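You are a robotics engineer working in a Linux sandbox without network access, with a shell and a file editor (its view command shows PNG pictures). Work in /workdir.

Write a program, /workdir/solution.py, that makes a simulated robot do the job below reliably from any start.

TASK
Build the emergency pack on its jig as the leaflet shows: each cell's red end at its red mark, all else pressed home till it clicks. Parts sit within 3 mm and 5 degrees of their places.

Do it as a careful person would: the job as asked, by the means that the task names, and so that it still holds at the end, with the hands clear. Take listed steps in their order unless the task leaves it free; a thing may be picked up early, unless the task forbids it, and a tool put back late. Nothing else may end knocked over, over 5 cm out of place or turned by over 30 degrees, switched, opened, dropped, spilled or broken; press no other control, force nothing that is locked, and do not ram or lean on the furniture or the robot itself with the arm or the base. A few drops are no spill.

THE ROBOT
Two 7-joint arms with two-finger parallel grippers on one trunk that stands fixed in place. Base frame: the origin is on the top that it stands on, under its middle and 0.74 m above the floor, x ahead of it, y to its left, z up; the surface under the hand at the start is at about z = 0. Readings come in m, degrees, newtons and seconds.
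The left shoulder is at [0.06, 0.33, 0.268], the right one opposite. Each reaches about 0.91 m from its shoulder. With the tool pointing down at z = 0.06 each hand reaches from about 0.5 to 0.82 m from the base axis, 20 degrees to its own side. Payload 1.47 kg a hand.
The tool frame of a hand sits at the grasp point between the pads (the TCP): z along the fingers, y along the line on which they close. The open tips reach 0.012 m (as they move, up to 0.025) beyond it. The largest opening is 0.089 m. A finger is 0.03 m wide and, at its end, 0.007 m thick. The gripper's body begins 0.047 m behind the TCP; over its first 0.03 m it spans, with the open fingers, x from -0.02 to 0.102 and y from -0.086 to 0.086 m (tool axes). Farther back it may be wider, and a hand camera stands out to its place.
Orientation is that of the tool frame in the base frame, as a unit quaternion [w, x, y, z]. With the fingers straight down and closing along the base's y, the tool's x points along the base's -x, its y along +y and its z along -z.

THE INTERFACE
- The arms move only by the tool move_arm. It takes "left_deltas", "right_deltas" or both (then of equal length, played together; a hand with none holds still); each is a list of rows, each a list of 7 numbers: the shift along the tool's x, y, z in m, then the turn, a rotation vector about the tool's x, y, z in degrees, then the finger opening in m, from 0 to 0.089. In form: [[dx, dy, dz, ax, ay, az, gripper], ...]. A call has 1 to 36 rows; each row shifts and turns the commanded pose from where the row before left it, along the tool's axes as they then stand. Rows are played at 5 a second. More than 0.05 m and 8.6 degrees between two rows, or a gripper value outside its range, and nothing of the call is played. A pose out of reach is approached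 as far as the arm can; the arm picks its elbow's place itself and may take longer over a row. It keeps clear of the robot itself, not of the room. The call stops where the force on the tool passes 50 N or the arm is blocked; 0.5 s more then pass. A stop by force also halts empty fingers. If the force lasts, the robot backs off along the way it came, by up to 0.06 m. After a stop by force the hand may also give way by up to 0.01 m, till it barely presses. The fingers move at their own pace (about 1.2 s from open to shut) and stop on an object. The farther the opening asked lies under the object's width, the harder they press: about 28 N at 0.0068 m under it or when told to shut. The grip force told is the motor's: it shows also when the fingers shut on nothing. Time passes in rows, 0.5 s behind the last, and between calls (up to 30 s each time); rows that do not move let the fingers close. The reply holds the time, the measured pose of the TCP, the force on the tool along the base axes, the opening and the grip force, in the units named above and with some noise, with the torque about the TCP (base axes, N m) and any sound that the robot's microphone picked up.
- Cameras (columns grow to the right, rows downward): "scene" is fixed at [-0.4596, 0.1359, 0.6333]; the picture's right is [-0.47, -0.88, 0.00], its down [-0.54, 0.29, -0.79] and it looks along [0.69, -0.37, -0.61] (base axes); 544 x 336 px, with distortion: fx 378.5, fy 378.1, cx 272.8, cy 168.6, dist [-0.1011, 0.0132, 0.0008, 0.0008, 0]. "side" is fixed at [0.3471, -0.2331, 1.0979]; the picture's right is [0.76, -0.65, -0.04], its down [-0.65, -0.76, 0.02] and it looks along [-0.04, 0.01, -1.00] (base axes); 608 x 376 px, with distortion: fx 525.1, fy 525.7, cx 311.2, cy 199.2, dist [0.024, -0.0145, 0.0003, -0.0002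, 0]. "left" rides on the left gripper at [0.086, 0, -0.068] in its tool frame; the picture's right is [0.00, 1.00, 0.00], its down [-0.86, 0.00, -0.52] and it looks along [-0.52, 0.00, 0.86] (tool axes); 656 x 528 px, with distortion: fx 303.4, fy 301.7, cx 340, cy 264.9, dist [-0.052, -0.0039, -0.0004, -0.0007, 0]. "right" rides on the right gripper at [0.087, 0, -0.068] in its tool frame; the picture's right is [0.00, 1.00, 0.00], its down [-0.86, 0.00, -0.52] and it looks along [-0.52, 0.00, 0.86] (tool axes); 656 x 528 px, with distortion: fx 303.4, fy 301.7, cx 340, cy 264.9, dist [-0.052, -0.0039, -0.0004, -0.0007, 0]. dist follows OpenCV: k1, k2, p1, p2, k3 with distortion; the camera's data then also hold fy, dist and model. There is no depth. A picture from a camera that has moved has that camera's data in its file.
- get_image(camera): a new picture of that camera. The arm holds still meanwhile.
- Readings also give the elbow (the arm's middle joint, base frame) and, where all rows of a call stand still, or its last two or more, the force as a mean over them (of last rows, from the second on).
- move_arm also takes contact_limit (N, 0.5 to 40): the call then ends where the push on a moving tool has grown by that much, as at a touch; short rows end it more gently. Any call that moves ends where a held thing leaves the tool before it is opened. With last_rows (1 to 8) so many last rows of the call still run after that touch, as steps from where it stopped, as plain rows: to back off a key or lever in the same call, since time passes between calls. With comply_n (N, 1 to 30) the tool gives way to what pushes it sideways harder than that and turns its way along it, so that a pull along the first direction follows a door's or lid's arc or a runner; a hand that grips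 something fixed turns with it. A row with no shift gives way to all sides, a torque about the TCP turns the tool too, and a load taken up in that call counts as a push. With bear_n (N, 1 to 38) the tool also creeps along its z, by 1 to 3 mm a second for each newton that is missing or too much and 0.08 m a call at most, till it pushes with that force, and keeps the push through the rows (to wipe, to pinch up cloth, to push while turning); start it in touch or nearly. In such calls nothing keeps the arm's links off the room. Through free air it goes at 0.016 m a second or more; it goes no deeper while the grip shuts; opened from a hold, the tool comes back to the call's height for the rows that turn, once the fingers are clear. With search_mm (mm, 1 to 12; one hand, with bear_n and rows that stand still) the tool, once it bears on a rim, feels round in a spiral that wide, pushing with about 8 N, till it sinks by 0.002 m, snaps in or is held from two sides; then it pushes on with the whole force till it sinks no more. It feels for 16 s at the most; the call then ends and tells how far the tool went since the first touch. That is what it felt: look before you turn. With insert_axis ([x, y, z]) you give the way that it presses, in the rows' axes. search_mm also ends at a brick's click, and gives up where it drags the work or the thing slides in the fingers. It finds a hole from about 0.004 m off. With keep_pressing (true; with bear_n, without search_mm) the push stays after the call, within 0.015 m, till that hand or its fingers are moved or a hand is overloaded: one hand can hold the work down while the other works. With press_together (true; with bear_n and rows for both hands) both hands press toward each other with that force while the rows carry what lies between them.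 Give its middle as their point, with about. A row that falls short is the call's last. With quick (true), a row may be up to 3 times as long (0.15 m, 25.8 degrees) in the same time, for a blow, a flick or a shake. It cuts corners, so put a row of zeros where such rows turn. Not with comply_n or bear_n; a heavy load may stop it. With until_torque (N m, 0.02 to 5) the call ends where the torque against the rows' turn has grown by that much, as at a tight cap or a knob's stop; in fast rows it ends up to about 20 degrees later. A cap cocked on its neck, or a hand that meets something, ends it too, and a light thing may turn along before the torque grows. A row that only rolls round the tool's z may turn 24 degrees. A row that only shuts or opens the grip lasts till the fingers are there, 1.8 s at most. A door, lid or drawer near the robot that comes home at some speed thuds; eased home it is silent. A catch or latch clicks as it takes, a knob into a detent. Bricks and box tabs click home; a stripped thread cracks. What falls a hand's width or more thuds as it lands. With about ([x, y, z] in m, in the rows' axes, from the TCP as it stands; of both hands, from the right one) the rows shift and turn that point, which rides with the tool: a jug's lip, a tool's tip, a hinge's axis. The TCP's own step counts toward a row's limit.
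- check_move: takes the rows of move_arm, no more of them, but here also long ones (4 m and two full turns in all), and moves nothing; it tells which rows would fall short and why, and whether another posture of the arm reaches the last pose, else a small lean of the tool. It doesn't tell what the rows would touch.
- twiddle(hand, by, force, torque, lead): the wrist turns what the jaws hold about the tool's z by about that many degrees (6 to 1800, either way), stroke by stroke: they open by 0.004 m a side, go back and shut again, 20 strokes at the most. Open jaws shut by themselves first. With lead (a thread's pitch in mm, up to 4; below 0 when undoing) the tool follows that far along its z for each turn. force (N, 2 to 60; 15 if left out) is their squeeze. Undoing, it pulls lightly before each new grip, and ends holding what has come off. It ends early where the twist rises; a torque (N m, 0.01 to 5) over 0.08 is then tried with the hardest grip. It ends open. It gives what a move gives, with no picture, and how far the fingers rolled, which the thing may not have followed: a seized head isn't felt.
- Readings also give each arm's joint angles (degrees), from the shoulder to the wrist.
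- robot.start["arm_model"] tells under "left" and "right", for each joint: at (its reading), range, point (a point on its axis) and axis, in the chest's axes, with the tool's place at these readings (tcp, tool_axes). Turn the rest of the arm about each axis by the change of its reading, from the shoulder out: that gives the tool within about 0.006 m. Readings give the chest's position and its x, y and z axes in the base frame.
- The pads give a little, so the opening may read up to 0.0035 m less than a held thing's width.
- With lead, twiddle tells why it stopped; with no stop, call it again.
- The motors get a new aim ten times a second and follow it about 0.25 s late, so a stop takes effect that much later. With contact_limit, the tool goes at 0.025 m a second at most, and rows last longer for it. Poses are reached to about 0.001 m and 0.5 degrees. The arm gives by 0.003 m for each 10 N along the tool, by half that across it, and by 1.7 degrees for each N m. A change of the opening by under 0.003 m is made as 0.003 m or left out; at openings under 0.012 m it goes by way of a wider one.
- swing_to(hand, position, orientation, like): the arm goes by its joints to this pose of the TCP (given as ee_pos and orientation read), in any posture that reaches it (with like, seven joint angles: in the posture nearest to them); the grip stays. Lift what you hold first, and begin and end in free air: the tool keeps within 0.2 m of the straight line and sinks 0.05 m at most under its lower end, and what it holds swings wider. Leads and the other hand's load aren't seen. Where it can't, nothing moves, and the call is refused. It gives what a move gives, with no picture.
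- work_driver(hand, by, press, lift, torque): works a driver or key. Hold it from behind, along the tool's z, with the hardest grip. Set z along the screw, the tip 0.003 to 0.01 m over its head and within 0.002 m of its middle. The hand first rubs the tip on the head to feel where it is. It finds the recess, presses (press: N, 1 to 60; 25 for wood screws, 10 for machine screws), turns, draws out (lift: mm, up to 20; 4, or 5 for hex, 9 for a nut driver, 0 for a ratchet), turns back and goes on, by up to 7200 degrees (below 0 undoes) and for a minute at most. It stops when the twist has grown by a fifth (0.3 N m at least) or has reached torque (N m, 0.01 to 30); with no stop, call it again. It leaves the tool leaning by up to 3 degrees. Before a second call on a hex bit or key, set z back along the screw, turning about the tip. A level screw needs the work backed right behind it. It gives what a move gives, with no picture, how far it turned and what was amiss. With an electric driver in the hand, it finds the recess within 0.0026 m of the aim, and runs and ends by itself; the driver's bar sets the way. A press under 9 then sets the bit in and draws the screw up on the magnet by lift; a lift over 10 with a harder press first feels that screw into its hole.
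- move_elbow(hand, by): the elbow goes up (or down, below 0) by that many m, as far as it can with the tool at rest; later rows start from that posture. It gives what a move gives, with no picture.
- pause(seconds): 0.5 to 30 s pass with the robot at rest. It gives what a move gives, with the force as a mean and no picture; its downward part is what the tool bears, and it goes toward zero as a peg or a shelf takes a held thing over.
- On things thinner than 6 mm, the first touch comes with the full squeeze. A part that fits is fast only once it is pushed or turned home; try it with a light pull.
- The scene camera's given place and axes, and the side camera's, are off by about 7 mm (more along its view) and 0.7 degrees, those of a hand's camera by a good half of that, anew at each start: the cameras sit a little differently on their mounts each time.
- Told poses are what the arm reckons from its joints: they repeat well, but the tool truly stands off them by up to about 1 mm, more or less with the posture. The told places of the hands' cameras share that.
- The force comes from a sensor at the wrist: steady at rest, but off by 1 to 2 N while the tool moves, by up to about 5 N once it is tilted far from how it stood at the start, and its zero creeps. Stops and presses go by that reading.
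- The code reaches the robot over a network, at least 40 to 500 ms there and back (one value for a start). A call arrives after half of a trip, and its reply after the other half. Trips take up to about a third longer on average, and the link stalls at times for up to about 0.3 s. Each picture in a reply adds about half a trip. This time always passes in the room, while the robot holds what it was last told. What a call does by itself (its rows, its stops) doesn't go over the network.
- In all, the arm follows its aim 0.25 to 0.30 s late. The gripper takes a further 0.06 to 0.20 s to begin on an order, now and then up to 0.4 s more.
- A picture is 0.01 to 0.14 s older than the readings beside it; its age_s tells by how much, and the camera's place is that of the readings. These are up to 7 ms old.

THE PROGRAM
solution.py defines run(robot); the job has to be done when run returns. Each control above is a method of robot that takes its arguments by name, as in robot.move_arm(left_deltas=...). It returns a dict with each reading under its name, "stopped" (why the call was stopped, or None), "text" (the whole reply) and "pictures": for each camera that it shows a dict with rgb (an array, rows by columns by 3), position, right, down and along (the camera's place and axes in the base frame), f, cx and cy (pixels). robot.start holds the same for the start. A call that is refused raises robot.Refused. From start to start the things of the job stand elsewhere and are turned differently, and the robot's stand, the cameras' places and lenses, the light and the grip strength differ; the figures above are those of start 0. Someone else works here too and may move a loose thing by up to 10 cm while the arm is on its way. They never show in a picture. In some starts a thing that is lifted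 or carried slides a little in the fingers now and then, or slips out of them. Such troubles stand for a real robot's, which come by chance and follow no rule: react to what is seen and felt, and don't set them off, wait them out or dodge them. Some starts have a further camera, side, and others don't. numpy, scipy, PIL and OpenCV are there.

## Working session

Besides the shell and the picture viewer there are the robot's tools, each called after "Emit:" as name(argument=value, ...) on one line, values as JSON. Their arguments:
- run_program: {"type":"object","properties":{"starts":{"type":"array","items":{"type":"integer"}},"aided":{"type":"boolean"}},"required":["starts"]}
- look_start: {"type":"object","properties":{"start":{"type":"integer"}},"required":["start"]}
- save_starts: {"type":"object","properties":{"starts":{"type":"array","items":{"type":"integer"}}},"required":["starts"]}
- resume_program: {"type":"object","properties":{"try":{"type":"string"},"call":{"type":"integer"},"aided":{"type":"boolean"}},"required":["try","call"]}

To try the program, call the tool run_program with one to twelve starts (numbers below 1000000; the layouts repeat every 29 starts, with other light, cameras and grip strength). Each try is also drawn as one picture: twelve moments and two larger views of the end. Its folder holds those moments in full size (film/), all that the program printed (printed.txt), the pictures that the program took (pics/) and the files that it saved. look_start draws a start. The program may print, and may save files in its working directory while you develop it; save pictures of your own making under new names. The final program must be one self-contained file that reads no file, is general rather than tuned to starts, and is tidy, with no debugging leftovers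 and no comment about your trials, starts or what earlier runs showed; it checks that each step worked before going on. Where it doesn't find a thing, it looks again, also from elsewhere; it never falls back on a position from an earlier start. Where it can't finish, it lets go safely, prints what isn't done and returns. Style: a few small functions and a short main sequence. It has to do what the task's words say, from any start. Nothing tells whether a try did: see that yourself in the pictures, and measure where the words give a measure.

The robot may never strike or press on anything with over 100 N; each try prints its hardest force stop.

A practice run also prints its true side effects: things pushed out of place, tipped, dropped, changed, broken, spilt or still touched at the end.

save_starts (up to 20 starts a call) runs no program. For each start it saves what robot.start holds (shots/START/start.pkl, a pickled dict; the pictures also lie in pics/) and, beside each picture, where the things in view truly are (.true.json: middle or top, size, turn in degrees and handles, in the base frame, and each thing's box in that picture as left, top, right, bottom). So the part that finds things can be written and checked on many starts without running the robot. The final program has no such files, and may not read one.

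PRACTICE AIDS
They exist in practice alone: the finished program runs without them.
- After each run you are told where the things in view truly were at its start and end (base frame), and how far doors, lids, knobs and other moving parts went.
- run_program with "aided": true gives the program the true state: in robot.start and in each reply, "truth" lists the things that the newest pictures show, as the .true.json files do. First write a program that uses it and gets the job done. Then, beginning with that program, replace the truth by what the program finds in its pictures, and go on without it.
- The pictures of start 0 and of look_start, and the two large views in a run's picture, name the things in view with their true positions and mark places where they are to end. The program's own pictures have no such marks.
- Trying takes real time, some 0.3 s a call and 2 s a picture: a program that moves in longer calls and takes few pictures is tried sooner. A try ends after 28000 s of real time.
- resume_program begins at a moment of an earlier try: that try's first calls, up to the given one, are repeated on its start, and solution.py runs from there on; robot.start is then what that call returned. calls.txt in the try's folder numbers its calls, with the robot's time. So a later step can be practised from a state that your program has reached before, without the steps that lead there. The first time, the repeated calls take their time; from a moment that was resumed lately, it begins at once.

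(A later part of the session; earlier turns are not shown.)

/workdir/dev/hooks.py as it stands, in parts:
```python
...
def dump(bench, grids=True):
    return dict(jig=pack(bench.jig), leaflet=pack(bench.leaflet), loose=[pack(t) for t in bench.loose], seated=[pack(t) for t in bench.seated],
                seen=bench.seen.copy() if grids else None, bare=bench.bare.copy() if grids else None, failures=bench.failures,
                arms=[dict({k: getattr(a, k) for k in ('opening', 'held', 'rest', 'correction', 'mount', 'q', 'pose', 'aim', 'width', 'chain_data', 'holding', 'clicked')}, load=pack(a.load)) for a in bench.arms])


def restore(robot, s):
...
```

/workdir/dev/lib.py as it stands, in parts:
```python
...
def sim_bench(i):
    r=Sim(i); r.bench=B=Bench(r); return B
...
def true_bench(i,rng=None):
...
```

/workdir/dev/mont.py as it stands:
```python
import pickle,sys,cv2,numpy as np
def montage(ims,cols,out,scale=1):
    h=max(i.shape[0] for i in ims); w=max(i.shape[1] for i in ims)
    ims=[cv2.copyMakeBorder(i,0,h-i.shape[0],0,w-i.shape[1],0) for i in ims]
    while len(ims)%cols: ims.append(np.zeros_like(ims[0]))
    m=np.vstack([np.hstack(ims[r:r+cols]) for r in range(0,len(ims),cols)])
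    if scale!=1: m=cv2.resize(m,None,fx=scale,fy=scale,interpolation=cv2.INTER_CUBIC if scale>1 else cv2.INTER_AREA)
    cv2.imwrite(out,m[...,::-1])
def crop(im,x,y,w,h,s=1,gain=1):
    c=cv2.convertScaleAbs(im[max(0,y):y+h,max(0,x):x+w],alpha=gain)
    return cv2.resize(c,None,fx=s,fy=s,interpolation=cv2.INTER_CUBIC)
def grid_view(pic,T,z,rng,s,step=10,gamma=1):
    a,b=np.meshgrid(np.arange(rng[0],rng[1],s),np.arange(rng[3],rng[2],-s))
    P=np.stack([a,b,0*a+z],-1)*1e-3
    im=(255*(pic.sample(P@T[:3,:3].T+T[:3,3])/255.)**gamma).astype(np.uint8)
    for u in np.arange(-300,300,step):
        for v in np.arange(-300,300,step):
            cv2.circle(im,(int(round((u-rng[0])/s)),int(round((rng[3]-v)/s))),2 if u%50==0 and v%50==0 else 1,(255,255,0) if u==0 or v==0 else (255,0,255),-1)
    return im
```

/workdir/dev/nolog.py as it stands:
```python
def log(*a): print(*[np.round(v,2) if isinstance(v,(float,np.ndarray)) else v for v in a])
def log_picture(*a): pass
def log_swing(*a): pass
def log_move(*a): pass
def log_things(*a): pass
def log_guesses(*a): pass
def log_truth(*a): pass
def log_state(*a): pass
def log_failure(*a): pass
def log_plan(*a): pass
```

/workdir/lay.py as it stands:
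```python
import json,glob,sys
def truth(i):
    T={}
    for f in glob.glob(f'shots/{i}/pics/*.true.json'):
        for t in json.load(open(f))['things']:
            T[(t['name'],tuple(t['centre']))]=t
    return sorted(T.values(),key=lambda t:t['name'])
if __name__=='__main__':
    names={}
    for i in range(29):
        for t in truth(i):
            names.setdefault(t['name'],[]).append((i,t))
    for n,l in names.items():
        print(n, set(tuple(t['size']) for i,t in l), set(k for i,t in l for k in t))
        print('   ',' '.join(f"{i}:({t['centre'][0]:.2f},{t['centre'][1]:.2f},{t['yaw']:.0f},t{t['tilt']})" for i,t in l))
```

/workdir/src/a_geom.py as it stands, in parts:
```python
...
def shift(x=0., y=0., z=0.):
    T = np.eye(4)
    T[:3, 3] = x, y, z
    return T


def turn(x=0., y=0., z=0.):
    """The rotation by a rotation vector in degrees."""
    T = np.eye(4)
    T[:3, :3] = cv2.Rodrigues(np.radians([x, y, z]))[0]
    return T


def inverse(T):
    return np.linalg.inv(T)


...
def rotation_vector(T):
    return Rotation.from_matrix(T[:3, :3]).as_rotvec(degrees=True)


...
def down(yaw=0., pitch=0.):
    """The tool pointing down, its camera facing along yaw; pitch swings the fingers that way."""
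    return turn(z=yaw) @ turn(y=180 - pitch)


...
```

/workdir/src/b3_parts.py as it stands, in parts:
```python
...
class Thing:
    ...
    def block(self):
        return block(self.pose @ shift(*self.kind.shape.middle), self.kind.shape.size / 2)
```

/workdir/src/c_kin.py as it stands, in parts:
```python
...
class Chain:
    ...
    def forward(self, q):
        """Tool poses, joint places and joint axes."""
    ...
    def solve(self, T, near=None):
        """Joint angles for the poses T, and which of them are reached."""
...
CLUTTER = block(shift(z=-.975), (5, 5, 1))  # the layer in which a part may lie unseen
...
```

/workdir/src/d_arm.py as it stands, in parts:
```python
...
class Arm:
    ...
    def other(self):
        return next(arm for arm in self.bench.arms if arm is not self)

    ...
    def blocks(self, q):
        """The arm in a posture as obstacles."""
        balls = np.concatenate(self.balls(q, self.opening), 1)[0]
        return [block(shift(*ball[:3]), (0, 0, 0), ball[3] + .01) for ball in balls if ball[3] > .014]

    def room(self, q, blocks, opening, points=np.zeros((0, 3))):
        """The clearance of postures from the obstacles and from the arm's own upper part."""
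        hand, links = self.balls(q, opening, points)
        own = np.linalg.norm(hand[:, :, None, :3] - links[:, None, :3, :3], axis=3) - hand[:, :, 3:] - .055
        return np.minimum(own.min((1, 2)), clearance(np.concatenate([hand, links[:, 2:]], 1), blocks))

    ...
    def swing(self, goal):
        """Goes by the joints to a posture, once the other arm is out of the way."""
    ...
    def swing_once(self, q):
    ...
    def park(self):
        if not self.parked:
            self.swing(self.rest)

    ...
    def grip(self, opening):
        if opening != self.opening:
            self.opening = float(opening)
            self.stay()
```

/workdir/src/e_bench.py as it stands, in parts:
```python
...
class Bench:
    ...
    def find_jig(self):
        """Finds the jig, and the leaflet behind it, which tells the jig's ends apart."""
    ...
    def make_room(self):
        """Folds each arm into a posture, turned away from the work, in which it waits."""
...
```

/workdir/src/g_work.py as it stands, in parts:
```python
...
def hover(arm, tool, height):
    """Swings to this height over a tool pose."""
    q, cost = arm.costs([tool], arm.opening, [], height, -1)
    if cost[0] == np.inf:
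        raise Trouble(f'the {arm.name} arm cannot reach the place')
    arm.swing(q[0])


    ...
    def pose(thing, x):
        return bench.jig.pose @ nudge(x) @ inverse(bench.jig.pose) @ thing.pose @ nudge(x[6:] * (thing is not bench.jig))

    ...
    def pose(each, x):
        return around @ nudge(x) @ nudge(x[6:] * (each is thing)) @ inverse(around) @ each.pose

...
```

```bash
cd /workdir; cat runs/020_start0/log.txt | cut -c1-250; grep -av "^\[[0-9]*\]     [lr] " runs/020_start14/log.txt | cut -c1-200 | grep -v "things *$" | head -230
```

```text
[0] leaflet 0.96 [0.29, 0.96]
[26] calibrated [-1.48 -0.44  0.    0.    0.   -0.5  -1.71 -1.34 -4.63 -0.19 -0.24  0.17  1.28 -1.29  3.17 -0.28 -0.36  0.3 ] 0.88
[26] leaflet [  -7.61   20.04   -0.   1000.  ] 0.5
[26] things cell(409,-401,0.60) cell(480,-463,0.56) lid(392,-507,0.53) butt(253,-240,0.94) rela(221,-13,0.88) lens(105,-73,0.88) oran(377,-135,0.86) cord(228,65,0.60)
[26] things cell(410,-402,0.73) cove(600,-436,0.72) cell(482,-464,0.69) cell(446,-434,0.67) butt(554,-363,0.89) oran(377,-135,0.84) cord(315,-469,0.63)
[26] things butt(249,-245,1.03) oran(375,-135,0.98) lens(617,-258,0.87) cord(527,-680,0.54)
[26] things butt(250,-248,1.03) butt(551,-366,0.99) cord(153,-151,0.99) cord(224,70,0.96) lens(621,-261,0.95)
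[26] things oran(377,-135,0.98) rela(-303,-175,0.52)
[26] things 
[26] things cell(410,-402,0.75) cove(601,-438,0.72) cell(446,-434,0.67) butt(554,-364,0.95)
[26] things lid(389,-500,0.53) cord(947,-392,0.53)
[26] things case(168,-284,0.63) cell(55,119,0.54)
[26] things cord(-316,-105,0.50)
[28] things cove(602,-436,0.80) lens(623,-260,0.99)
[30] things lid(394,-512,0.83) cell(446,-434,0.80) cell(410,-403,0.79) cell(483,-466,0.73)
[36] things cord(230,-208,0.51)
[38] things lens(599,-255,0.70) cord(1020,-269,0.65) cord(975,-320,0.64) cord(959,-202,0.57) cord(985,-230,0.57) cord(931,-174,0.50)
[38] STATE 0 case t 91.8 cpu 58.15
[38] FAILURE 1 the right arm has no free way
[38] FAILURE 2 the right arm has no free way
[38] FAILURE 3 the right arm has no free way
[38] FAILURE 4 the right arm has no free way
[38] FAILURE 5 the right arm has no free way
[38] FAILURE 6 the right arm has no free way
[38] FAILURE 7 the right arm has no free way
[38] FAILURE 8 the right arm has no free way
[38] END t 91.8 cpu 71.81
[0] leaflet 0.99 [0.27, 0.99]
[29] calibrated [ 2.25 -0.57  0.    0.    0.    0.86  1.5   0.96 -6.54 -0.23  0.26 -0.53  0.74 -1.01 10.17  0.23  0.4  -0.17] 0.91
[29] leaflet [  -6.16    3.41   -0.   1000.  ] 0.53
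[29] things lens(411,334,0.85) cord(334,390,0.84) rela(171,490,0.76) cord(88,417,0.68) cord(87,603,0.68) cord(-53,589,0.61) butt(293,413,0.61) cord(15,755,0.60) cord(23,703,0.58) cord(-45,130,0.54) or
[29] things cell(261,-117,0.85) cell(260,-69,0.84) cell(262,-165,0.75) lens(363,-48,1.00) cord(10,542,0.63) rela(-61,667,0.63) cord(-37,249,0.58) cord(-54,729,0.57) butt(485,-27,0.55)
[29] things butt(487,-24,0.94) cord(683,-457,0.61)
[29] things butt(486,-27,0.99) lens(392,450,0.52) cord(435,765,0.50)
[29] things rela(166,489,0.83) cord(591,779,0.61) cord(246,424,0.52) cord(339,755,0.51)
[29] things lens(410,334,0.86) rela(172,491,0.79) cord(88,419,0.69) cord(60,678,0.55)
[29] things cell(260,-69,0.86) lens(364,-48,1.01) cord(45,530,0.63)
[29] things lid(449,-208,0.56)
[29] things cord(100,407,0.66)
[33] things cell(261,-167,0.79) cove(324,-238,0.75) lid(453,-221,0.61)
[36] things boar(375,470,0.65) oran(243,449,0.74)
[38] things case(196,215,0.67) butt(289,422,1.03) oran(242,452,0.96) rela(165,497,0.91)
[42] things case(196,217,0.88)
[49] things cord(272,-140,0.63)
[54] STATE 0 case t 106.9 cpu 10.91
[56] things case(196,217,0.75) cord(91,419,0.66)
[56] plan case seat right 0.83 at [195.59 216.73   8.  ] pitch -0.0 
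[60] REFUSED it found no way there; nothing moved [ 28.9   4.2   9.3 106.   -0.7  69.8   2. ] [ 76.03  30.34   0.   104.04  -0.01  45.62   2.77]
[61] REFUSED it found no way there; nothing moved [ 52.3  17.3   4.8 105.   -0.5  57.9   2.6] [ 76.03  30.34   0.   104.04  -0.01  45.62   2.77]
[62] REFUSED it found no way there; nothing moved [ 65.   23.7   1.5 104.6   0.2  51.7   2.4] [ 76.03  30.34   0.   104.04  -0.01  45.62   2.77]
[62] FAILURE 1 the right arm was refused: it found no way there; nothing moved
[65] things case(196,217,0.81) cord(91,418,0.83)
[65] plan case seat right 0.68 at [195.77 216.91   8.  ] pitch -0.0 
[66] REFUSED it found no way there; nothing moved [63.9 34.4 -0.1 87.3 23.6 71.5 53.5] [ 76.02  30.38   0.   103.98  -0.01  45.64   2.6 ]
[67] REFUSED it found no way there; nothing moved [69.7 32.4  0.3 95.6 11.6 58.5 28.1] [ 76.02  30.38   0.   103.98  -0.01  45.64   2.6 ]
[68] REFUSED it found no way there; nothing moved [72.8 31.5  0.3 99.7  6.  52.1 15.1] [ 76.02  30.38   0.   103.98  -0.01  45.64   2.6 ]
[68] FAILURE 2 the right arm was refused: it found no way there; nothing moved
[72] things case(196,217,0.82) cord(87,420,0.89)
[72] plan case seat right 1.49 at [195.76 216.73   8.  ] pitch -0.0 
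[73] REFUSED it found no way there; nothing moved [65.1 43.1  1.1 71.8 17.  83.  41.5] [ 76.01  30.35   0.   104.03  -0.01  45.62   2.7 ]
[74] REFUSED it found no way there; nothing moved [68.8 36.5  2.7 88.3  7.1 63.8 22.9] [ 76.01  30.35   0.   104.03  -0.01  45.62   2.7 ]
[75] REFUSED it found no way there; nothing moved [71.8 33.5  2.  96.2  3.4 54.8 13. ] [ 76.01  30.35   0.   104.03  -0.01  45.62   2.7 ]
[75] FAILURE 3 the right arm was refused: it found no way there; nothing moved
[79] things case(196,217,0.89)
[79] plan case seat right 1.51 at [196.03 216.95   8.  ] pitch -0.0 
[82] over case [0.13 0.07] 0.79 [0.69]
[83] truth white pack case [-0.06 -0.08  0.  ] yaw 73.0 73.5 tilt 0
[89] hold [-0.57  0.08  0.53 -0.02 -0.29 -0.06] 0.91
[89] hold [-0.58  0.07  0.6  -0.04 -0.31 -0.05] 0.9
[89] parent [ 0.   -0.02 -0.14 -0.    0.01 -0.02  0.    0.    0.    0.    0.    0.  ] 0.97
[91] aim [ -0.16  -0.02 -12.61] [-0.   -0.27  0.04]
[92] touch [-0.39 -0.3   0.39]
[93] press 10 [-0.3  -0.1   0.49] [ 0.16 -0.59  0.2 ]
[94] home [-0.2   0.    0.59] [ 0.33 -1.07  0.2 ]
[96] hold [-0.14 -0.04 -0.27 -0.09  1.22  0.01] 0.86
[96] hold [-0.14 -0.05 -0.31 -0.1   1.22  0.02] 0.87
[96] engaged [ 0.38 -0.35  0.91]
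[99] sits [ 0.06 -0.06 -0.27  0.03  0.05 -0.02] [ 0.48 -0.12 -1.13 -1.49  1.66 -0.2 ] 0.72 [0.42]
[99] truth white pack case [-0.82 -0.8  -0.  ] yaw -89.0 -88.58 tilt 0
[99] STATE 1 board t 187.0 cpu 13.73
[104] things boar(373,469,0.75) butt(293,426,1.00) cord(336,388,0.92) oran(242,450,0.90)
[104] plan board seat left 0.38 at [373.29 469.31   9.4 ] pitch -0.0 
[108] over board [0.15 0.12] 0.78 [0.71]
[109] truth charger board [-0.34  0.54  0.6 ] yaw -169.0 -169.22 tilt 0
[115] hold [-0.64 -0.08  0.03  0.03 -0.09  0.04] 0.8
[115] hold [-0.65 -0.08  0.04  0.03 -0.11  0.04] 0.8
[115] parent [ 0.78 -0.13 -0.46  0.    0.07  0.08  0.4  -0.13 -0.03  0.    0.   -0.12] 0.92
[117] aim [ 0.29 -0.12 -9.55] [ 0.08 -0.13  0.07]
[118] touch [ 0.13 -0.25 -0.55]
[119] press 10 [-0.38  0.54 -0.35] [-0.07 -0.46  0.07]
[120] home [-0.68  0.44 -0.25] [ 0.08 -0.13 -0.25]
[122] hold [ 0.04 -0.01 -0.22  0.04  0.01  0.34] 0.79
[122] hold [ 0.07 -0.   -0.33  0.05 -0.11  0.34] 0.79
[122] engaged [-0.96  1.44  1.34]
[125] sits [-0.4  -0.18 -0.34  0.04 -0.1  -0.07] [-0.68  0.38  0.66  0.09  0.29 -0.03] 0.84 [0.18]
[125] truth charger board [-0.78  0.21  0.6 ] yaw -89.0 -88.58 tilt 0
[125] STATE 2 fuse t 232.1 cpu 15.17
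[130] things butt(293,423,0.99) cord(334,388,0.98) oran(244,450,0.89) cord(90,419,0.88)
[130] guess fuse:1.67/0/-13 fuse:1.41/0/167 butt:1.20/0/77 butt:1.18/0/-13
[130] plan fuse tip left 1.75 at [290.04 420.23   5.5 ] pitch -15.0 [524.49 622.63   0.92]
[133] over fuse [0.5  0.18] 0.98 [0.6]
[134] truth red fuse [-0.42  0.12  0.5 ] yaw 76.0 76.46 tilt 90
[138] REFUSED it found no way there; nothing moved [-62.5 -14.9   0.5 124.8   0.2  70.2 -20.5] [-62.6   32.45  14.52 144.9  -33.65 -56.65  -5.22]
[151] things butt(524,624,0.93)
[151] guess fuse:1.87/1/0 butt:1.23/0/105 butt:1.15/0/-151 butt:1.13/0/-75
[151] plan fuse seat left 0.35 at [524.02 622.38   8.02] pitch -0.0 
[154] over fuse [0.55 0.61] 0.91 [0.86]
[155] truth red fuse [ 0.25  1.09 -0.03] yaw 104.0 -75.95 tilt 0
[161] hold [-0.21 -0.06 -0.01 -0.    0.49  0.01] 0.62
[161] hold [-0.07 -0.07 -0.21 -0.    1.37  0.  ] 0.62
[161] parent [-0.26  0.03 -0.26  0.02  0.02  0.03 -0.13 -0.79  0.03  0.    0.   -0.07] 0.74
[163] aim [-0.33  0.37 -9.13] [ 0.14 -0.12  0.01]
[164] touch [ 0.21 -0.23 -7.04]
[165] press 10 [ 0.33 -0.43 -5.64] [ 0.38 -0.03  0.  ]
[166] press 17 [ 0.24 -0.53 -3.94] [0.63 0.05 0.  ]
[167] press 24 [ 0.18 -0.64 -0.74] [ 0.46  0.37 -0.16]
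[168] home [ 0.18 -0.64 -0.74] [ 0.38  0.45 -0.16]
[172] sits [-0.89  0.13  0.21 -0.08 -0.26 -0.01] [ 0.13  0.04 -0.03  0.06 -1.11  0.15] 0.93 [0.28]
[172] truth red fuse [-0.66  0.53  0.37] yaw 91.0 -88.58 tilt 0
[172] STATE 3 relay t 314.9 cpu 18.01
[178] things rela(164,496,1.00) oran(240,451,0.99)
[178] guess rela:1.80/1/0 rela:1.42/0/143 rela:1.39/0/-37 rela:1.29/0/53
[178] plan relay move left 1.26 at [164.61 496.21   8.38] pitch -30.0 [328.77 508.07   0.  ]
[182] over relay [0.38 1.72] 0.71 [0.92]
[183] truth blue relay [-0.71 -0.58  0.62] yaw -38.0 -39.37 tilt 0
[196] things rela(328,508,0.87)
[196] guess rela:1.92/1/0 rela:1.58/0/-171 rela:1.57/0/-173 rela:1.42/1/0
[196] plan relay seat left 0.23 at [329.11 506.95   8.38] pitch -0.0 
[199] over relay [0.55 0.44] 0.96 [0.98]
[200] truth blue relay [-0.11 -0.51  0.62] yaw 9.0 9.14 tilt 0
[206] hold [-0.3  -0.29 -0.09 -0.01  1.55  0.03] 0.52
[206] hold [ 0.83 -0.32 -1.44 -0.01  3.14  0.01] 0.56
[206] parent [ 0.24 -0.23  0.13  0.04 -0.04  0.07 -0.56 -0.82  0.    0.    0.    0.18] 0.75
[208] aim [-0.63 -0.04 -9.08] [0.05 0.14 0.15]
[209] touch [ 0.45 -0.02 -6.31]
[210] press 10 [ 1.48  0.41 -4.64] [-0.06  0.25  0.27]
[211] press 17 [ 1.51  0.41 -3.54] [-0.06  0.14  0.27]
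[212] press 24 [ 1.09  0.39 -0.32] [-0.07  0.48  0.27]
[213] home [ 1.09  0.39 -0.32] [-0.07  0.48  0.27]
[217] sits [-0.43  0.31 -0.02 -0.22 -0.08  0.2 ] [ 0.09 -0.03  1.41 -0.2   1.36 -0.11] 0.93 [0.11]
[217] truth blue relay [-1.15 -0.05  1.02] yaw -88.0 -88.58 tilt 1
[217] STATE 4 green terminal t 394.0 cpu 21.16
[221] things cell(259,-117,0.75) lens(362,-48,1.02)
[221] guess lens:1.78/1/0 lens:1.67/0/12 lens:1.60/-1/21 lens:1.56/0/-80
[224] guess lens:1.63/1/0 lens:1.54/0/12 lens:1.50/0/-169 lens:1.48/0/-79
[226] guess lens:1.66/1/0 lens:1.50/0/11 lens:1.50/0/-75 lens:1.49/0/-171
[229] things lens(409,334,0.87)
[229] guess gree:1.77/0/-3 gree:1.73/0/177 gree:1.44/0/87 gree:1.37/0/-3
[232] guess gree:1.61/0/-2 gree:1.37/0/88 gree:1.33/0/178 gree:1.18/0/-92
[232] plan green terminal move left 1.23 at [409.69 337.17   6.5 ] pitch -0.0 [262.32  53.97   6.5 ]
[236] over green terminal [0.19 0.8 ] 0.92 [0.87]
[237] truth green lamp terminal [ 0.12 -0.07  0.5 ] yaw -3.0 -2.62 tilt 90
[250] things gree(261,47,0.99) butt(296,-87,0.53)
[250] guess gree:2.10/0/-105 gree:1.92/0/75 gree:1.63/0/-15 gree:1.59/0/74
[250] plan green terminal tip left 2.12 at [260.78  45.97   6.5 ] pitch -15.0 [228.98  74.02   1.11]
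[253] over green terminal [0.3  0.15] 0.85 [0.81]
[254] truth green lamp terminal [0.25 0.34 0.5 ] yaw -105.0 -104.76 tilt 90
[271] things gree(228,73,0.87)
[271] guess gree:1.82/1/0 gree:1.52/0/161 lens:1.24/1/0 gree:1.21/-1/162
[271] plan green terminal seat right 0.61 at [228.18  72.8    8.02] pitch -0.0 
[277] over green terminal [0.99 0.29] 0.78 [0.79]
[278] truth green lamp terminal [-1.17  0.29 -0.03] yaw -109.0 -108.77 tilt 0
[284] hold [-0.84  0.1   0.03  0.01  2.45 -0.01] 0.72
[284] hold [-1.36  0.06  0.36 -0.    4.44  0.  ] 0.77
[284] parent [-0.49  0.01 -0.2   0.09  0.01  0.04 -0.39 -0.51 -0.04  0.    0.   -0.12] 0.73
[286] hold [-0.23 -0.03  0.04 -0.    1.59 -0.  ] 0.79
[286] hold [-0.59 -0.04  0.36 -0.    2.11  0.  ] 0.79
[286] parent [-0.39 -0.03 -0.27  0.11  0.08  0.06 -0.52 -0.52 -0.06  0.    0.   -0.14] 0.77
[288] aim [-0.55 -0.19 -9.15] [ 0.13 -0.09 -0.04]
[289] touch [-0.66  0.2  -6.33]
[290] press 10 [-0.73  0.29 -4.62] [-0.44 -0.33 -0.02]
[291] press 17 [-0.41  0.29 -2.84] [-0.67 -0.67 -0.01]
[292] press 24 [-0.63  0.08 -0.52] [-0.9  -0.1   0.11]
[293] home [-0.53 -0.02 -0.52] [-0.78 -0.1   0.11]
[297] sits [-0.52 -0.83  0.49  0.31 -0.04  0.24] [ 0.01 -0.17 -1.11  0.67  0.42 -0.03] 0.78 [0.05]
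[297] truth green lamp terminal [-1.54 -1.5   1.37] yaw 91.0 91.42 tilt 4
[297] STATE 5 orange terminal t 540.1 cpu 29.8
[302] things cell(255,-93,0.57) oran(242,450,0.96)
[302] guess oran:1.86/0/-67 oran:1.70/0/113 oran:1.39/0/-71 oran:1.13/0/109
[302] plan orange terminal move left 1.37 at [242.37 449.47   6.5 ] pitch -30.0 [254.78 177.85   6.5 ]
[305] over orange terminal [0.84 0.92] 0.96 [0.86]
[306] truth orange mains terminal [-0.95 -0.89  0.5 ] yaw -68.0 -67.46 tilt 90
[323] things oran(246,177,0.95)
[323] guess oran:2.05/0/-166 oran:1.19/0/107 oran:1.13/0/-76 oran:0.98/-1/-77
[323] plan orange terminal tip right 0.48 at [247.12 177.65   6.5 ] pitch -15.0 [216.97 163.69   1.11]
[327] over orange terminal [0.98 0.74] 0.87 [0.84]
[328] truth orange mains terminal [0.74 0.03 0.5 ] yaw -166.0 -165.73 tilt 90
[332] REFUSED it found no way there; nothing moved [ 67.2 -15.2   2.4 125.1   0.6  70.  -98.1] [ 63.68  29.1    0.98 153.62 -14.57 -66.55  -1.29]
[345] things oran(215,163,0.81)
[345] guess oran:1.54/1/0 oran:0.83/-1/169 oran:0.80/1/0 oran:0.76/0/65
[345] plan orange terminal seat right 0.01 at [216.31 162.57   8.02] pitch -0.0 
[348] over orange terminal [0.61 0.53] 0.83 [0.74]
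[349] truth orange mains terminal [-0.85 -0.3  -0.03] yaw -100.0 79.81 tilt 0
[355] hold [-0.18 -0.02  0.07  0.    1.56 -0.06] 0.84
[355] hold [-0.78 -0.03  0.74  0.03  2.38 -0.06] 0.88
[355] parent [-0.28  0.09 -0.21 -0.    0.17  0.11  0.95 -0.49 -0.05  0.    0.    0.47] 0.75
[357] aim [-0.16 -0.03 -8.65] [0.1  0.2  0.09]
[358] touch [-0.09  0.46 -5.75]
[359] press 10 [-1.08  1.32 -4.32] [-0.47 -0.04  0.09]
[360] press 17 [-1.07  1.32 -0.62] [-0.58 -0.16 -0.02]
[361] home [-1.17  1.21 -0.62] [-0.69 -0.16 -0.02]
[365] sits [-0.42 -0.24  0.05  0.25 -0.3  -0.09] [ 0.01 -0.02 -0.25  0.02  0.87  0.34] 0.89 [0.11]
[365] truth orange mains terminal [-0.93 -1.05  0.37] yaw 92.0 -88.58 tilt 2
[365] STATE 6 cord grip t 670.1 cpu 34.8
[369] things cord(335,391,0.99)
[369] guess cord:1.76/0/-147 cord:1.51/0/33 cord:1.47/0/-61 cord:1.44/0/119
[369] plan cord grip tip right 0.73 at [335.8  389.81   6.  ] pitch -15.0 [226.67 173.85   1.01]
[372] over cord grip [1.13 0.42] 0.64 [0.85]
[373] truth cord grip [ 0.24 -0.34 -0.  ] yaw -147.0 -147.5 tilt 90
[376] REFUSED it found no way there; nothing moved [  70.7   64.8    3.4   47.2  -14.7   57.1 -133.7] [ 62.8   12.74   0.99 155.37 -16.35 -52.56   3.56]
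[389] things cord(225,174,0.95)
[389] guess cord:1.61/1/0 cord:1.29/0/-10 cord:1.08/0/170 cord:1.04/0/-33
[389] plan cord grip seat right 0.0 at [226.14 172.49   8.5 ] pitch -0.0 
[392] over cord grip [0.98 0.98] 0.61 [0.89]
[393] truth cord grip [-1.09 -0.24  0.5 ] yaw -101.0 -100.84 tilt 0
[399] hold [-0.36  0.02  0.04  0.01  0.07  0.  ] 0.75
[399] hold [-0.86  0.06  0.59 -0.   -0.04  0.02] 0.82
[399] parent [-0.43  0.11 -0.36  0.02  0.1   0.16  0.61  0.06 -0.03  0.    0.   -0.01] 0.83
[401] aim [-0.16 -0.02 -8.96] [ 0.09 -0.02  0.03]
[402] touch [-0.17 -0.02 -5.76]
[403] press 10 [-0.3   0.57 -1.06] [-0.25 -0.25  0.03]
[404] press 17 [-0.09  0.27 -0.96] [-0.71 -0.49  0.02]
[405] press 24 [ 0.02 -0.13  0.04] [-0.93 -0.6   0.02]
[406] home [ 0.12 -0.33  0.04] [-1.05 -0.6   0.02]
[410] sits [-0.38 -0.16  0.31  0.19 -0.02  0.15] [ 0.07 -0.23 -0.71  0.06  0.1  -0.07] 0.72 [0.09]
[410] truth cord grip [-0.32 -0.48  0.5 ] yaw 91.0 91.42 tilt 0
[410] STATE 7 cord grip t 751.7 cpu 37.93
[415] things cord(215,-462,0.69) cord(146,-453,0.64)
[423] things cell(259,-165,0.74)
[430] things cord(90,419,0.74)
[444] things cord(92,420,0.79)
[446] things cord(139,-457,0.53) cord(201,-449,0.53)
[453] things cove(322,-237,0.89)
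[454] REFUSED it found no way there; nothing moved [ 67.7 -15.7   1.3 124.6   0.4  71.1 -37.2] [ 93.71  -5.51  -0.13 124.58  12.73  43.59 -34.31]
[455] REFUSED it found no way there; nothing moved [ 77.6 -10.4   3.7 124.5   6.9  57.5 -35.9] [ 93.71  -5.51  -0.13 124.58  12.73  43.59 -34.31]
[455] REFUSED it found no way there; nothing moved [ 77.6 -10.4   3.7 124.5   6.9  57.5 -35.9] [ 85.66  -7.96   1.78 124.54   9.82  50.55 -35.11]
[456] REFUSED it found no way there; nothing moved [ 76.8 -13.3   3.6 119.3   6.9  65.3 -35.8] [ 75.67   4.44   0.07 117.5   23.59  58.24 -96.83]
[456] REFUSED it found no way there; nothing moved [ 76.8 -13.3   3.6 119.3   6.9  65.3 -35.8] [ 76.23  -4.43   1.83 118.4   15.24  61.77 -66.31]
[458] REFUSED it found no way there; nothing moved [ 77.9  -4.5   0.3 118.4  14.9  61.8 -65.9] [ 75.67   4.44   0.07 117.5   23.59  58.24 -96.83]
[458] REFUSED it found no way there; nothing moved [ 77.9  -4.5   0.3 118.4  14.9  61.8 -65.9] [ 76.78  -0.03   0.18 117.95  19.24  60.02 -81.36]
[458] REFUSED it found no way there; nothing moved [ 77.9  -4.5   0.3 118.4  14.9  61.8 -65.9] [ 77.34  -2.26   0.24 118.18  17.07  60.91 -73.63]
[460] things cord(474,-381,0.66)
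[469] things lid(463,-298,0.83)
[471] things cell(260,-117,0.97) cord(741,-141,0.51)
[476] things cord(685,-128,0.51)
[482] things cord(210,-464,0.57) cord(564,-456,0.56) cord(293,-460,0.56) cord(143,-462,0.55) cord(382,-454,0.50)
[513] things cell(258,-69,0.94)
[523] FAILURE 4 no cord grip was found
[525] things cord(93,417,0.85) cord(260,-51,0.62) cord(288,-66,0.56)
[528] things cord(453,-431,0.54)
[550] REFUSED it found no way there; nothing moved [ 31.9  -5.3   0.9 115.8   4.9  64.2  93.3] [ 83.83   3.42   0.03 119.36   7.75  49.37 139.22]
[551] REFUSED it found no way there; nothing moved [ 43.   -1.1  15.4 117.6   6.5  57.  116.4] [ 83.83   3.42   0.03 119.36   7.75  49.37 139.22]
[552] REFUSED it found no way there; nothing moved [ 48.9   1.3  22.2 118.4   6.8  53.3 128.1] [ 83.83   3.42   0.03 119.36   7.75  49.37 139.22]
[553] REFUSED it found no way there; nothing moved [ 52.2   2.5  25.6 119.    6.   51.2 134.7] [ 83.83   3.42   0.03 119.36   7.75  49.37 139.22]
[554] REFUSED it found no way there; nothing moved [ 53.9   3.3  27.2 119.    5.6  50.5 137.8] [ 83.83   3.42   0.03 119.36   7.75  49.37 139.22]
[554] REFUSED it found no way there; nothing moved [ 53.9   3.3  27.2 119.    5.6  50.5 137.8] [ 68.87   3.36  13.61 119.18   6.68  49.94 138.51]
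[554] REFUSED it found no way there; nothing moved [ 53.9   3.3  27.2 119.    5.6  50.5 137.8] [ 61.38   3.33  20.41 119.09   6.14  50.22 138.16]
```

```bash
cd /workdir; ls runs/020_start14/pics | head -8; cat > dev/probe.py <<'E'
def prepare(bench):
    bench.find_jig(); bench.make_room()
    out=[]
    def ray(arm, start, way, n=30, step=.008):
        D=inverse(arm.aim)@start
        rows=[[*D[:3,3].tolist(),*rotation_vector(D).tolist(),.03]]+[[*(start[:3,:3].T@np.multiply(way,step)).tolist(),0,0,0,.03]]*n
        r=bench.robot.check_move(**{arm.name+'_deltas':rows})
        log(arm.name,start[:3,3],way,'\n',r['text'][:900],[k for k in r])
        out.append((arm.name,start,way,step,r['text']))
    arm=bench.arms[1]
    q=arm.chain.solve(shift(.33,-.1,.2)@down(30))[0][0]; arm.swing(q); arm.grip(.03)
    for z in (.03,.12,.25,.4):
        ray(arm,shift(.28,0,z)@down(0),(-1,0,0),35)
    for z in (.03,.25):
        ray(arm,shift(.28,.11,z)@down(0),(-.707,.707,0),35)
    for z in (.03,.25):
        ray(arm,shift(.0,-.2,z)@down(180),(0,1,0),25)
    raise SystemExit
E
python3 dev/build.py extra=dev/probe.py
./r <<'E'
from lib import *
for n in (12,0):
    D=pickle.load(open(f'runs/020_start{n}/dev.pkl','rb')); s=D['states'][max(D['states'])]; B=restore(None,s)
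    for a in B.arms:
        print(n,a.name,np.degrees(a.q).round(),a.pose[:3,3].round(3),'rest',np.degrees(a.rest).round(),a.parked,a.opening)
        if not a.parked:
            ends=np.array([a.q,a.rest])
            for nm,bl in (('clutter',[CLUTTER]),('other',a.other.blocks(a.other.q)),('things',[t.block() for t in B.things]),('own',[]),*[(i,[b]) for i,b in enumerate(B.fixed)]):
                r=a.room(ends,bl,a.opening)
                if r.min()<.04: print('    ',nm,r.round(3))
D=pickle.load(open(f'runs/020_start14/dev.pkl','rb')); print(D['truth'])
E
```

```text
000_left.json
000_left.png
000_right.json
000_right.png
000_scene.json
000_scene.png
000_side.json
000_side.png
1867 lines
12 left [135. -17.   6. 138. -16.  71. 128.] [-0.158  0.08   0.205] rest [-80. -22.   0. 108.   0.  94.   0.] False 0.089
     3 [0.031 0.04 ]
12 right [ -4. -22.  -0. 108.   0.  94.   0.] [ 0.41  -0.36   0.414] rest [ -5. -22.   0. 108.   0.  94.   0.] True 0.089
0 left [ 30. -22.  -0. 108.   0.  94.  -0.] [0.364 0.155 0.414] rest [ 30. -22.   0. 108.   0.  94.   0.] True 0.089
0 right [139.  -1.   8. 136. -42.  65. -47.] [-0.174 -0.025  0.148] rest [-85. -22.   0. 108.   0.  94.   0.] False 0.089
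[{'name': 'white pack case', 'centre': [0.362, 0.143, 0.018], 'size': [0.284, 0.058, 0.016], 'yaw': -89.0, 'tilt': 0, 'foot_top_z': [0.01, 0.026]}, {'name': 'charger board', 'centre': [0.362, 0.185, 0.026], 'size': [0.106, 0.044, 0.019], 'yaw': -89.0, 'tilt': 0, 'foot_top_z': [0.016, 0.035]}, {'name': 'yellow cell', 'centre': [0.258, -0.069, 0.015], 'size': [0.023, 0.043, 0.023], 'yaw': -89.0, 'tilt': 9, 'foot_top_z': [0.002, 0.029]}, {'name': 'yellow cell', 'centre': [0.259, -0.117, 0.015], 'size': [0.023, 0.043, 0.023], 'yaw': -89.0, 'tilt': 9, 'foot_top_z': [0.002, 0.029]}, {'name': 'yellow cell', 'centre': [0.26, -0.165, 0.015], 'size': [0.023, 0.043, 0.023], 'yaw': -89.0, 'tilt': 9, 'foot_top_z': [0.002, 0.029]}, {'name': 'blue relay', 'centre': [0.372, 0.191, 0.027], 'size': [0.017, 0.016, 0.017], 'yaw': -89.0, 'tilt': 1, 'foot_top_z': [0.018, 0.035]}, {'name': 'red fuse', 'centre': [0.349, 0.19, 0.026], 'size': [0.019, 0.011, 0.016], 'yaw': 91.0, 'tilt': 0, 'foot_top_z': [0.018, 0.034]}, {'name': 'orange mains terminal', 'centre': [0.372, 0.228, 0.026], 'size': [0.013, 0.019, 0.016], 'yaw': 92.0, 'tilt': 2, 'foot_top_z': [0.018, 0.035]}, {'name': 'green lamp terminal', 'centre': [0.349, 0.227, 0.027], 'size': [0.013, 0.016, 0.016], 'yaw': 91.0, 'tilt': 5, 'foot_top_z': [0.018, 0.035]}, {'name': 'cord grip', 'centre': [0.348, 0.254, 0.023], 'size': [0.012, 0.018, 0.017], 'yaw': 91.0, 'tilt': 0, 'foot_top_z': [0.014, 0.031]}, {'name': 'cord grip', 'centre': [0.089, 0.419, 0.006], 'size': [0.012, 0.018, 0.017], 'yaw': -1.0, 'tilt': 90, 'foot_top_z': [0.0, 0.012]}, {'name': 'long pack lid', 'centre': [0.462, -0.299, 0.015], 'size': [0.192, 0.058, 0.03], 'yaw': -64.0, 'tilt': 0, 'foot_top_z': [0.0, 0.03]}, {'name': 'grey terminal cover', 'centre': [0.323, -0.237, 0.015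], 'size': [0.06, 0.058, 0.03], 'yaw': -82.0, 'tilt': 0, 'foot_top_z': [0.0, 0.03]}, {'name': 'red test button', 'centre': [0.488, -0.028, 0.007], 'size': [0.016, 0.016, 0.014], 'yaw': -151.0, 'tilt': 0, 'foot_top_z': [0.0, 0.014]}, {'name': 'green charge lens', 'centre': [0.362, -0.048, 0.007], 'size': [0.016, 0.016, 0.014], 'yaw': -27.0, 'tilt': 0, 'foot_top_z': [0.0, 0.014]}, {'name': 'emergency pack leaflet', 'centre': [0.606, 0.231, 0.133], 'size': [0.42, 0.193, 0.265], 'yaw': -82.0, 'tilt': 0, 'foot_top_z': [0.0, 0.265]}]
```

Emit:
run_program(starts=[14], aided=true)

```text
start 14: the program ran to its end; ended at 13 s after 4 calls; force stops 0; side effects: none; picture: runs/021_start14/film.png
truly, at the start (base frame, m): white pack case middle [0.196, 0.217, 0.008], turned 73.0 degrees; charger board middle [0.373, 0.47, 0.01], turned -169.0 degrees; yellow cell middle [0.258, -0.069, 0.015], turned -89.0 degrees; yellow cell middle [0.259, -0.117, 0.015], turned -89.0 degrees; yellow cell middle [0.26, -0.165, 0.015], turned -89.0 degrees; blue relay middle [0.164, 0.496, 0.009], turned -38.0 degrees; red fuse middle [0.29, 0.42, 0.006], turned 76.0 degrees; orange mains terminal middle [0.242, 0.449, 0.007], turned -68.0 degrees; green lamp terminal middle [0.41, 0.337, 0.007], turned -3.0 degrees; cord grip middle [0.335, 0.389, 0.006], turned -147.0 degrees; cord grip middle [0.089, 0.419, 0.006], turned -1.0 degrees; long pack lid middle [0.452, -0.221, 0.015], turned -63.0 degrees; grey terminal cover middle [0.323, -0.237, 0.015], turned -82.0 degrees; red test button middle [0.488, -0.028, 0.007], turned -151.0 degrees; green charge lens middle [0.362, -0.048, 0.007], turned -27.0 degrees; emergency pack leaflet middle [0.606, 0.231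, 0.133], turned -82.0 degrees
truly, at the end (base frame, m): white pack case middle [0.196, 0.217, 0.008], turned 73.0 degrees; charger board middle [0.373, 0.47, 0.01], turned -169.0 degrees; yellow cell middle [0.258, -0.069, 0.015], turned -89.0 degrees; yellow cell middle [0.259, -0.117, 0.015], turned -89.0 degrees; yellow cell middle [0.26, -0.165, 0.015], turned -89.0 degrees; blue relay middle [0.164, 0.496, 0.009], turned -38.0 degrees; red fuse middle [0.29, 0.42, 0.006], turned 76.0 degrees; orange mains terminal middle [0.242, 0.449, 0.007], turned -68.0 degrees; green lamp terminal middle [0.41, 0.337, 0.007], turned -3.0 degrees; cord grip middle [0.335, 0.389, 0.006], turned -147.0 degrees; cord grip middle [0.089, 0.419, 0.006], turned -1.0 degrees; long pack lid middle [0.452, -0.221, 0.015], turned -63.0 degrees; grey terminal cover middle [0.323, -0.237, 0.015], turned -82.0 degrees; red test button middle [0.488, -0.028, 0.007], turned -151.0 degrees; green charge lens middle [0.362, -0.048, 0.007], turned -27.0 degrees
Not done: the right arm was stopped: stopped (right hand): the arm was blocked (forearm on something outside); the commanded pose is now the measured one, so these are not fitted: case, board, fuse, relay, green terminal, orange terminal, cord grip, cord grip, cell, cell, cell, lid, cover, lens, button.
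calls 4 t 12.8 cpu 1
```

```bash
cd /workdir; cat runs/021*/log.txt | cut -c1-1200
```

```text
[0] leaflet 0.99 [0.27, 0.99]
[3] SWING right [-13.06   1.85   8.73  -1.8    3.86   1.41   5.23] stopped (right hand): the arm was blocked (forearm on something outside); the commanded pose is now the measured one
[4] END t 12.8 cpu 1.29
```

```bash
cd /workdir; cat runs/021*/calls.txt; ls runs/021*/film; ./r <<'E'
from lib import *
B=sim_bench(14); print([np.degrees(a.q).round() for a in B.arms]); B=true_bench(14); print([np.degrees(a.rest).round() for a in B.arms]); a=B.arms[1]
q=a.chain.solve(shift(.33,-.1,.2)@down(30))[0][0]; print(np.degrees(q).round())
q+=np.radians([-13.06,1.85,8.73,-1.8,3.86,1.41,5.23]); print(a.chain.forward(q)[1].round(3))
for c,d in B.robot.start['pictures'].items(): print(c,d['position'])
E
```

```text
1 4.4 s swing_to
2 7.2 s swing_to
3 10.4 s swing_to
4 12.8 s swing_to
00_0s.png
01_0s.png
02_7s.png
03_7s.png
04_7s.png
05_7s.png
06_13s.png
07_13s.png
08_13s.png
09_13s.png
10_13s.png
11_13s.png
[array([-84., -15.,  -1., 121.,  -0.,  74.,  95.]), array([  43.,    4.,    6.,   98.,   -0.,   78., -131.])]
[array([-70., -22.,   0., 108.,   0.,  94.,   0.]), array([  0., -22.,   0., 108.,   0.,  94.,   0.])]
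[  90.  -29.  -45.  141.  -23.   63. -150.]
[[[ 0.06  -0.33   0.268]
  [ 0.06  -0.33   0.268]
  [ 0.029 -0.462  0.528]
  [ 0.068 -0.433  0.547]
  [ 0.298 -0.18   0.467]
  [ 0.298 -0.18   0.467]
  [ 0.347 -0.121  0.371]]]
scene [0.5141 0.9622 0.8637]
right [0.3038 0.0434 0.3855]
left [0.0068 0.7287 0.3645]
side [-0.8099  1.1148  0.4148]
```

View /workdir/runs/021_start14/film.png

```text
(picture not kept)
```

```bash
cd /workdir; cat > dev/probe.py <<'E'
def prepare(bench):
    bench.find_jig(); bench.make_room()
    def ray(arm, start, way, n=30, step=.008):
        D=inverse(arm.aim)@start
        rows=[[*D[:3,3].tolist(),*rotation_vector(D).tolist(),.03]]+[[*(start[:3,:3].T@np.multiply(way,step)).tolist(),0,0,0,.03]]*n
        r=bench.robot.check_move(**{arm.name+'_deltas':rows})
        log(arm.name,start[:3,3],way,'\n',r['text'][:900],[k for k in r])
    arm=bench.arms[1]
    hover(arm,shift(.33,-.1,.15)@down(210),.05); arm.grip(.03)
    for z in (.03,.12,.25,.4):
        ray(arm,shift(.28,0,z)@down(270),(-1,0,0),35)
    for z in (.03,.25):
        ray(arm,shift(.28,.11,z)@down(250),(-.707,.707,0),35)
    for z in (.03,.25):
        ray(arm,shift(.0,-.2,z)@down(270),(0,1,0),25)
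    raise SystemExit
E
python3 dev/build.py extra=dev/probe.py
```

```text
1865 lines
```

Emit:
run_program(starts=[15], aided=true)

```text
start 15: the program ran to its end; ended at 18 s after 14 calls; force stops 0; side effects: none; picture: runs/022_start15/film.png
truly, at the start (base frame, m): white pack case middle [0.228, 0.219, 0.008], turned 64.0 degrees; charger board middle [0.416, 0.363, 0.01], turned -123.0 degrees; yellow cell middle [0.237, -0.09, 0.015], turned -95.0 degrees; yellow cell middle [0.232, -0.138, 0.015], turned -95.0 degrees; yellow cell middle [0.228, -0.186, 0.015], turned -95.0 degrees; blue relay middle [0.439, 0.502, 0.009], turned 10.0 degrees; red fuse middle [0.439, 0.063, 0.006], turned 175.0 degrees; orange mains terminal middle [0.439, 0.545, 0.007], turned -109.0 degrees; green lamp terminal middle [0.322, 0.422, 0.007], turned -143.0 degrees; cord grip middle [0.475, 0.203, 0.006], turned 65.0 degrees; cord grip middle [0.491, 0.284, 0.006], turned -13.0 degrees; long pack lid middle [0.425, -0.186, 0.015], turned -76.0 degrees; grey terminal cover middle [0.383, -0.341, 0.015], turned -139.0 degrees; red test button middle [0.174, 0.003, 0.007], turned -29.0 degrees; green charge lens middle [0.488, 0.103, 0.007], turned -65.0 degrees; emergency pack leaflet middle [0.622, 0.142, 0.133], turned -95.0 degrees
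truly, at the end (base frame, m): white pack case middle [0.228, 0.219, 0.008], turned 64.0 degrees; charger board middle [0.416, 0.363, 0.01], turned -123.0 degrees; yellow cell middle [0.237, -0.09, 0.015], turned -95.0 degrees; yellow cell middle [0.232, -0.138, 0.015], turned -95.0 degrees; yellow cell middle [0.228, -0.186, 0.015], turned -95.0 degrees; blue relay middle [0.439, 0.502, 0.009], turned 10.0 degrees; red fuse middle [0.439, 0.063, 0.006], turned 175.0 degrees; orange mains terminal middle [0.439, 0.545, 0.007], turned -109.0 degrees; green lamp terminal middle [0.322, 0.422, 0.007], turned -143.0 degrees; cord grip middle [0.475, 0.203, 0.006], turned 65.0 degrees; cord grip middle [0.491, 0.284, 0.006], turned -13.0 degrees; long pack lid middle [0.425, -0.186, 0.015], turned -76.0 degrees; grey terminal cover middle [0.383, -0.341, 0.015], turned -139.0 degrees; red test button middle [0.174, 0.003, 0.007], turned -29.0 degrees; green charge lens middle [0.488, 0.103, 0.007], turned -65.0 degrees; emergency pack leaflet middle [0.622, 0.142, 0.133], turned -95.0 degrees
calls 14 t 14.8 cpu 1
```

```bash
cd /workdir; cat runs/022*/log.txt | cut -c1-1200
```

```text
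[0] leaflet 1.16 [1.13, 0.16]
[6]     r 1 [0. 0. 0.]  z 199.9 e [ 0.3 -0.1  0.1] F [ 0.1  0.  -0.3] w 29.6 0.0 
[7] right [0.28 0.   0.03] (-1, 0, 0) 
 right hand would fall short: row 24, 25, 26, 27, 28, 29, 30, 31, 32, 33, 34, 35, 36 (row 24: the arm would meet the robot's body; short by 0.004 m and 0.0 degrees; no clear posture reaches the last pose from here) ['stopped', 'text', 'right hand would fall short', 'truth', 'pictures']
[8] right [0.28 0.   0.12] (-1, 0, 0) 
 right hand would fall short: row 28, 29, 30, 31, 32, 33, 34, 35, 36 (row 28: the arm would meet the robot's body; short by 0.004 m and 0.0 degrees; no clear posture reaches the last pose from here) ['stopped', 'text', 'right hand would fall short', 'truth', 'pictures']
[9] right [0.28 0.   0.25] (-1, 0, 0) 
 right hand would fall short: row 33, 34, 35, 36 (row 33: the arm would meet the robot's body; short by 0.011 m and 0.0 degrees; no clear posture reaches the last pose from here) ['stopped', 'text', 'right hand would fall short', 'truth', 'pictures']
[10] right [0.28 0.   0.4 ] (-1, 0, 0) 
 every row is in reach ['stopped', 'text', 'every row is in reach', 'truth', 'pictures']
[11] right [0.28 0.11 0.03] (-0.707, 0.707, 0) 
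 right hand would fall short: row 19, 20, 21, 22, 23, 24, 25, 26, 27, 28, 29, 30, 31, 32, 33, 34, 35, 36 (row 19: the arm would meet the other arm; short by 0.008 m and 0.0 degrees; no clear posture reaches the last pose from here) ['stopped', 'text', 'right hand would fall short', 'truth', 'pictures']
[12] right [0.28 0.11 0.25] (-0.707, 0.707, 0) 
 right hand would fall short: row 16, 17, 18, 19, 20, 21, 22, 23, 24, 25, 26, 27, 28, 29, 30, 31, 32, 33, 34, 35, 36 (row 16: the arm would meet the other arm; short by 0.005 m and 0.0 degrees; no clear posture reaches the last pose from here) ['stopped', 'text', 'right hand would fall short', 'truth', 'pictures']
[13] right [ 0.   -0.2   0.03] (0, 1, 0) 
 right hand would fall short: row 1, 2, 3, 4, 5, 11, 12, 13, 14, 15, 16, 17, 18, 19, 20, 21, 22, 23, 24, 25, 26 (row 1: joint 2, 4 at its end (1 is at the shoulder); short by 0.097 m and 16.0 degrees; no clear posture reaches the last pose from here) ['stopped', 'text', 'right hand would fall short', 'truth', 'pictures']
[14] right [ 0.   -0.2   0.25] (0, 1, 0) 
 right hand would fall short: row 21, 22, 23, 24, 25, 26 (row 21: the arm would meet the robot's body; short by 0.005 m and 0.0 degrees; no clear posture reaches the last pose from here) ['stopped', 'text', 'right hand would fall short', 'truth', 'pictures']
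[14] END t 14.8 cpu 1.48
```

```bash
cd /workdir; cat > dev/probe.py <<'E'
def prepare(bench):
    import re
    bench.find_jig(); bench.make_room(); out=[]
    def ray(arm, start, way, tag, n=35, step=.008):
        D=inverse(arm.aim)@start
        rows=[[*D[:3,3].tolist(),*rotation_vector(D).tolist(),.03]]+[[*(start[:3,:3].T@np.multiply(way,step)).tolist(),0,0,0,.03]]*n
        r=bench.robot.check_move(**{arm.name+'_deltas':rows})['text']
        m=re.search(r'\(row (\d+): (.*?); short by ([\d.]+) m',r)
        end=shift(*np.multiply(way,(int(m[1])-1)*step-float(m[3])))@start if m else None
        out.append((arm.name,start,way,end,r,arm.q,arm.other.q,tag))
        log(arm.name,tag,(np.linalg.norm(end[:2,3]-left.chain.foot).round(3),m[1],m[2]) if m else r[:100])
    left,arm=bench.arms
    hover(arm,shift(.35,0,.15)@down(230),.05); arm.grip(.03)
    for q1 in (-20,-70,-115,-160):
        q=left.rest.copy(); q[0]=np.radians(q1); left.swing_once(q)
        for az in (-85,-60,-35):
            way=-turn(z=az)[:3,0]
            for lean,z in ((0,.03),(0,.15),(25,.03),(50,.03)):
                ray(arm,shift(*left.chain.foot,z)@shift(*-way*(.27 if az>-40 else .3))@down(az,-lean),way,(q1,az,lean,z),30)
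    left.swing_once(left.rest); arm.park(); arm=left
    hover(arm,shift(.4,.33,.15)@down(180),.05); arm.grip(.03)
    for lean in (20,30,40,50,60):
        for off in (0,30):
            way=-turn(z=0)[:3,0]
            ray(arm,shift(*left.chain.foot,.02)@shift(*-way*.3)@down(180+off,lean),way,('own, camera under',lean,off),32)
    hover(arm,shift(.4,.33,.15)@down(90,0),.05)
    hover(arm,shift(.4,.33,.15)@down(20,-40),.05)
    for lean in (20,30,40,50,60):
        for off in (0,30,60):
            way=-turn(z=0)[:3,0]
            ray(arm,shift(*left.chain.foot,.02)@shift(*-way*.3)@down(off,-lean),way,('own',lean,off),32)
    pickle.dump(out,open('probe.pkl','wb'))
    raise SystemExit
E
python3 dev/build.py extra=dev/probe.py
```

```text
1882 lines
```

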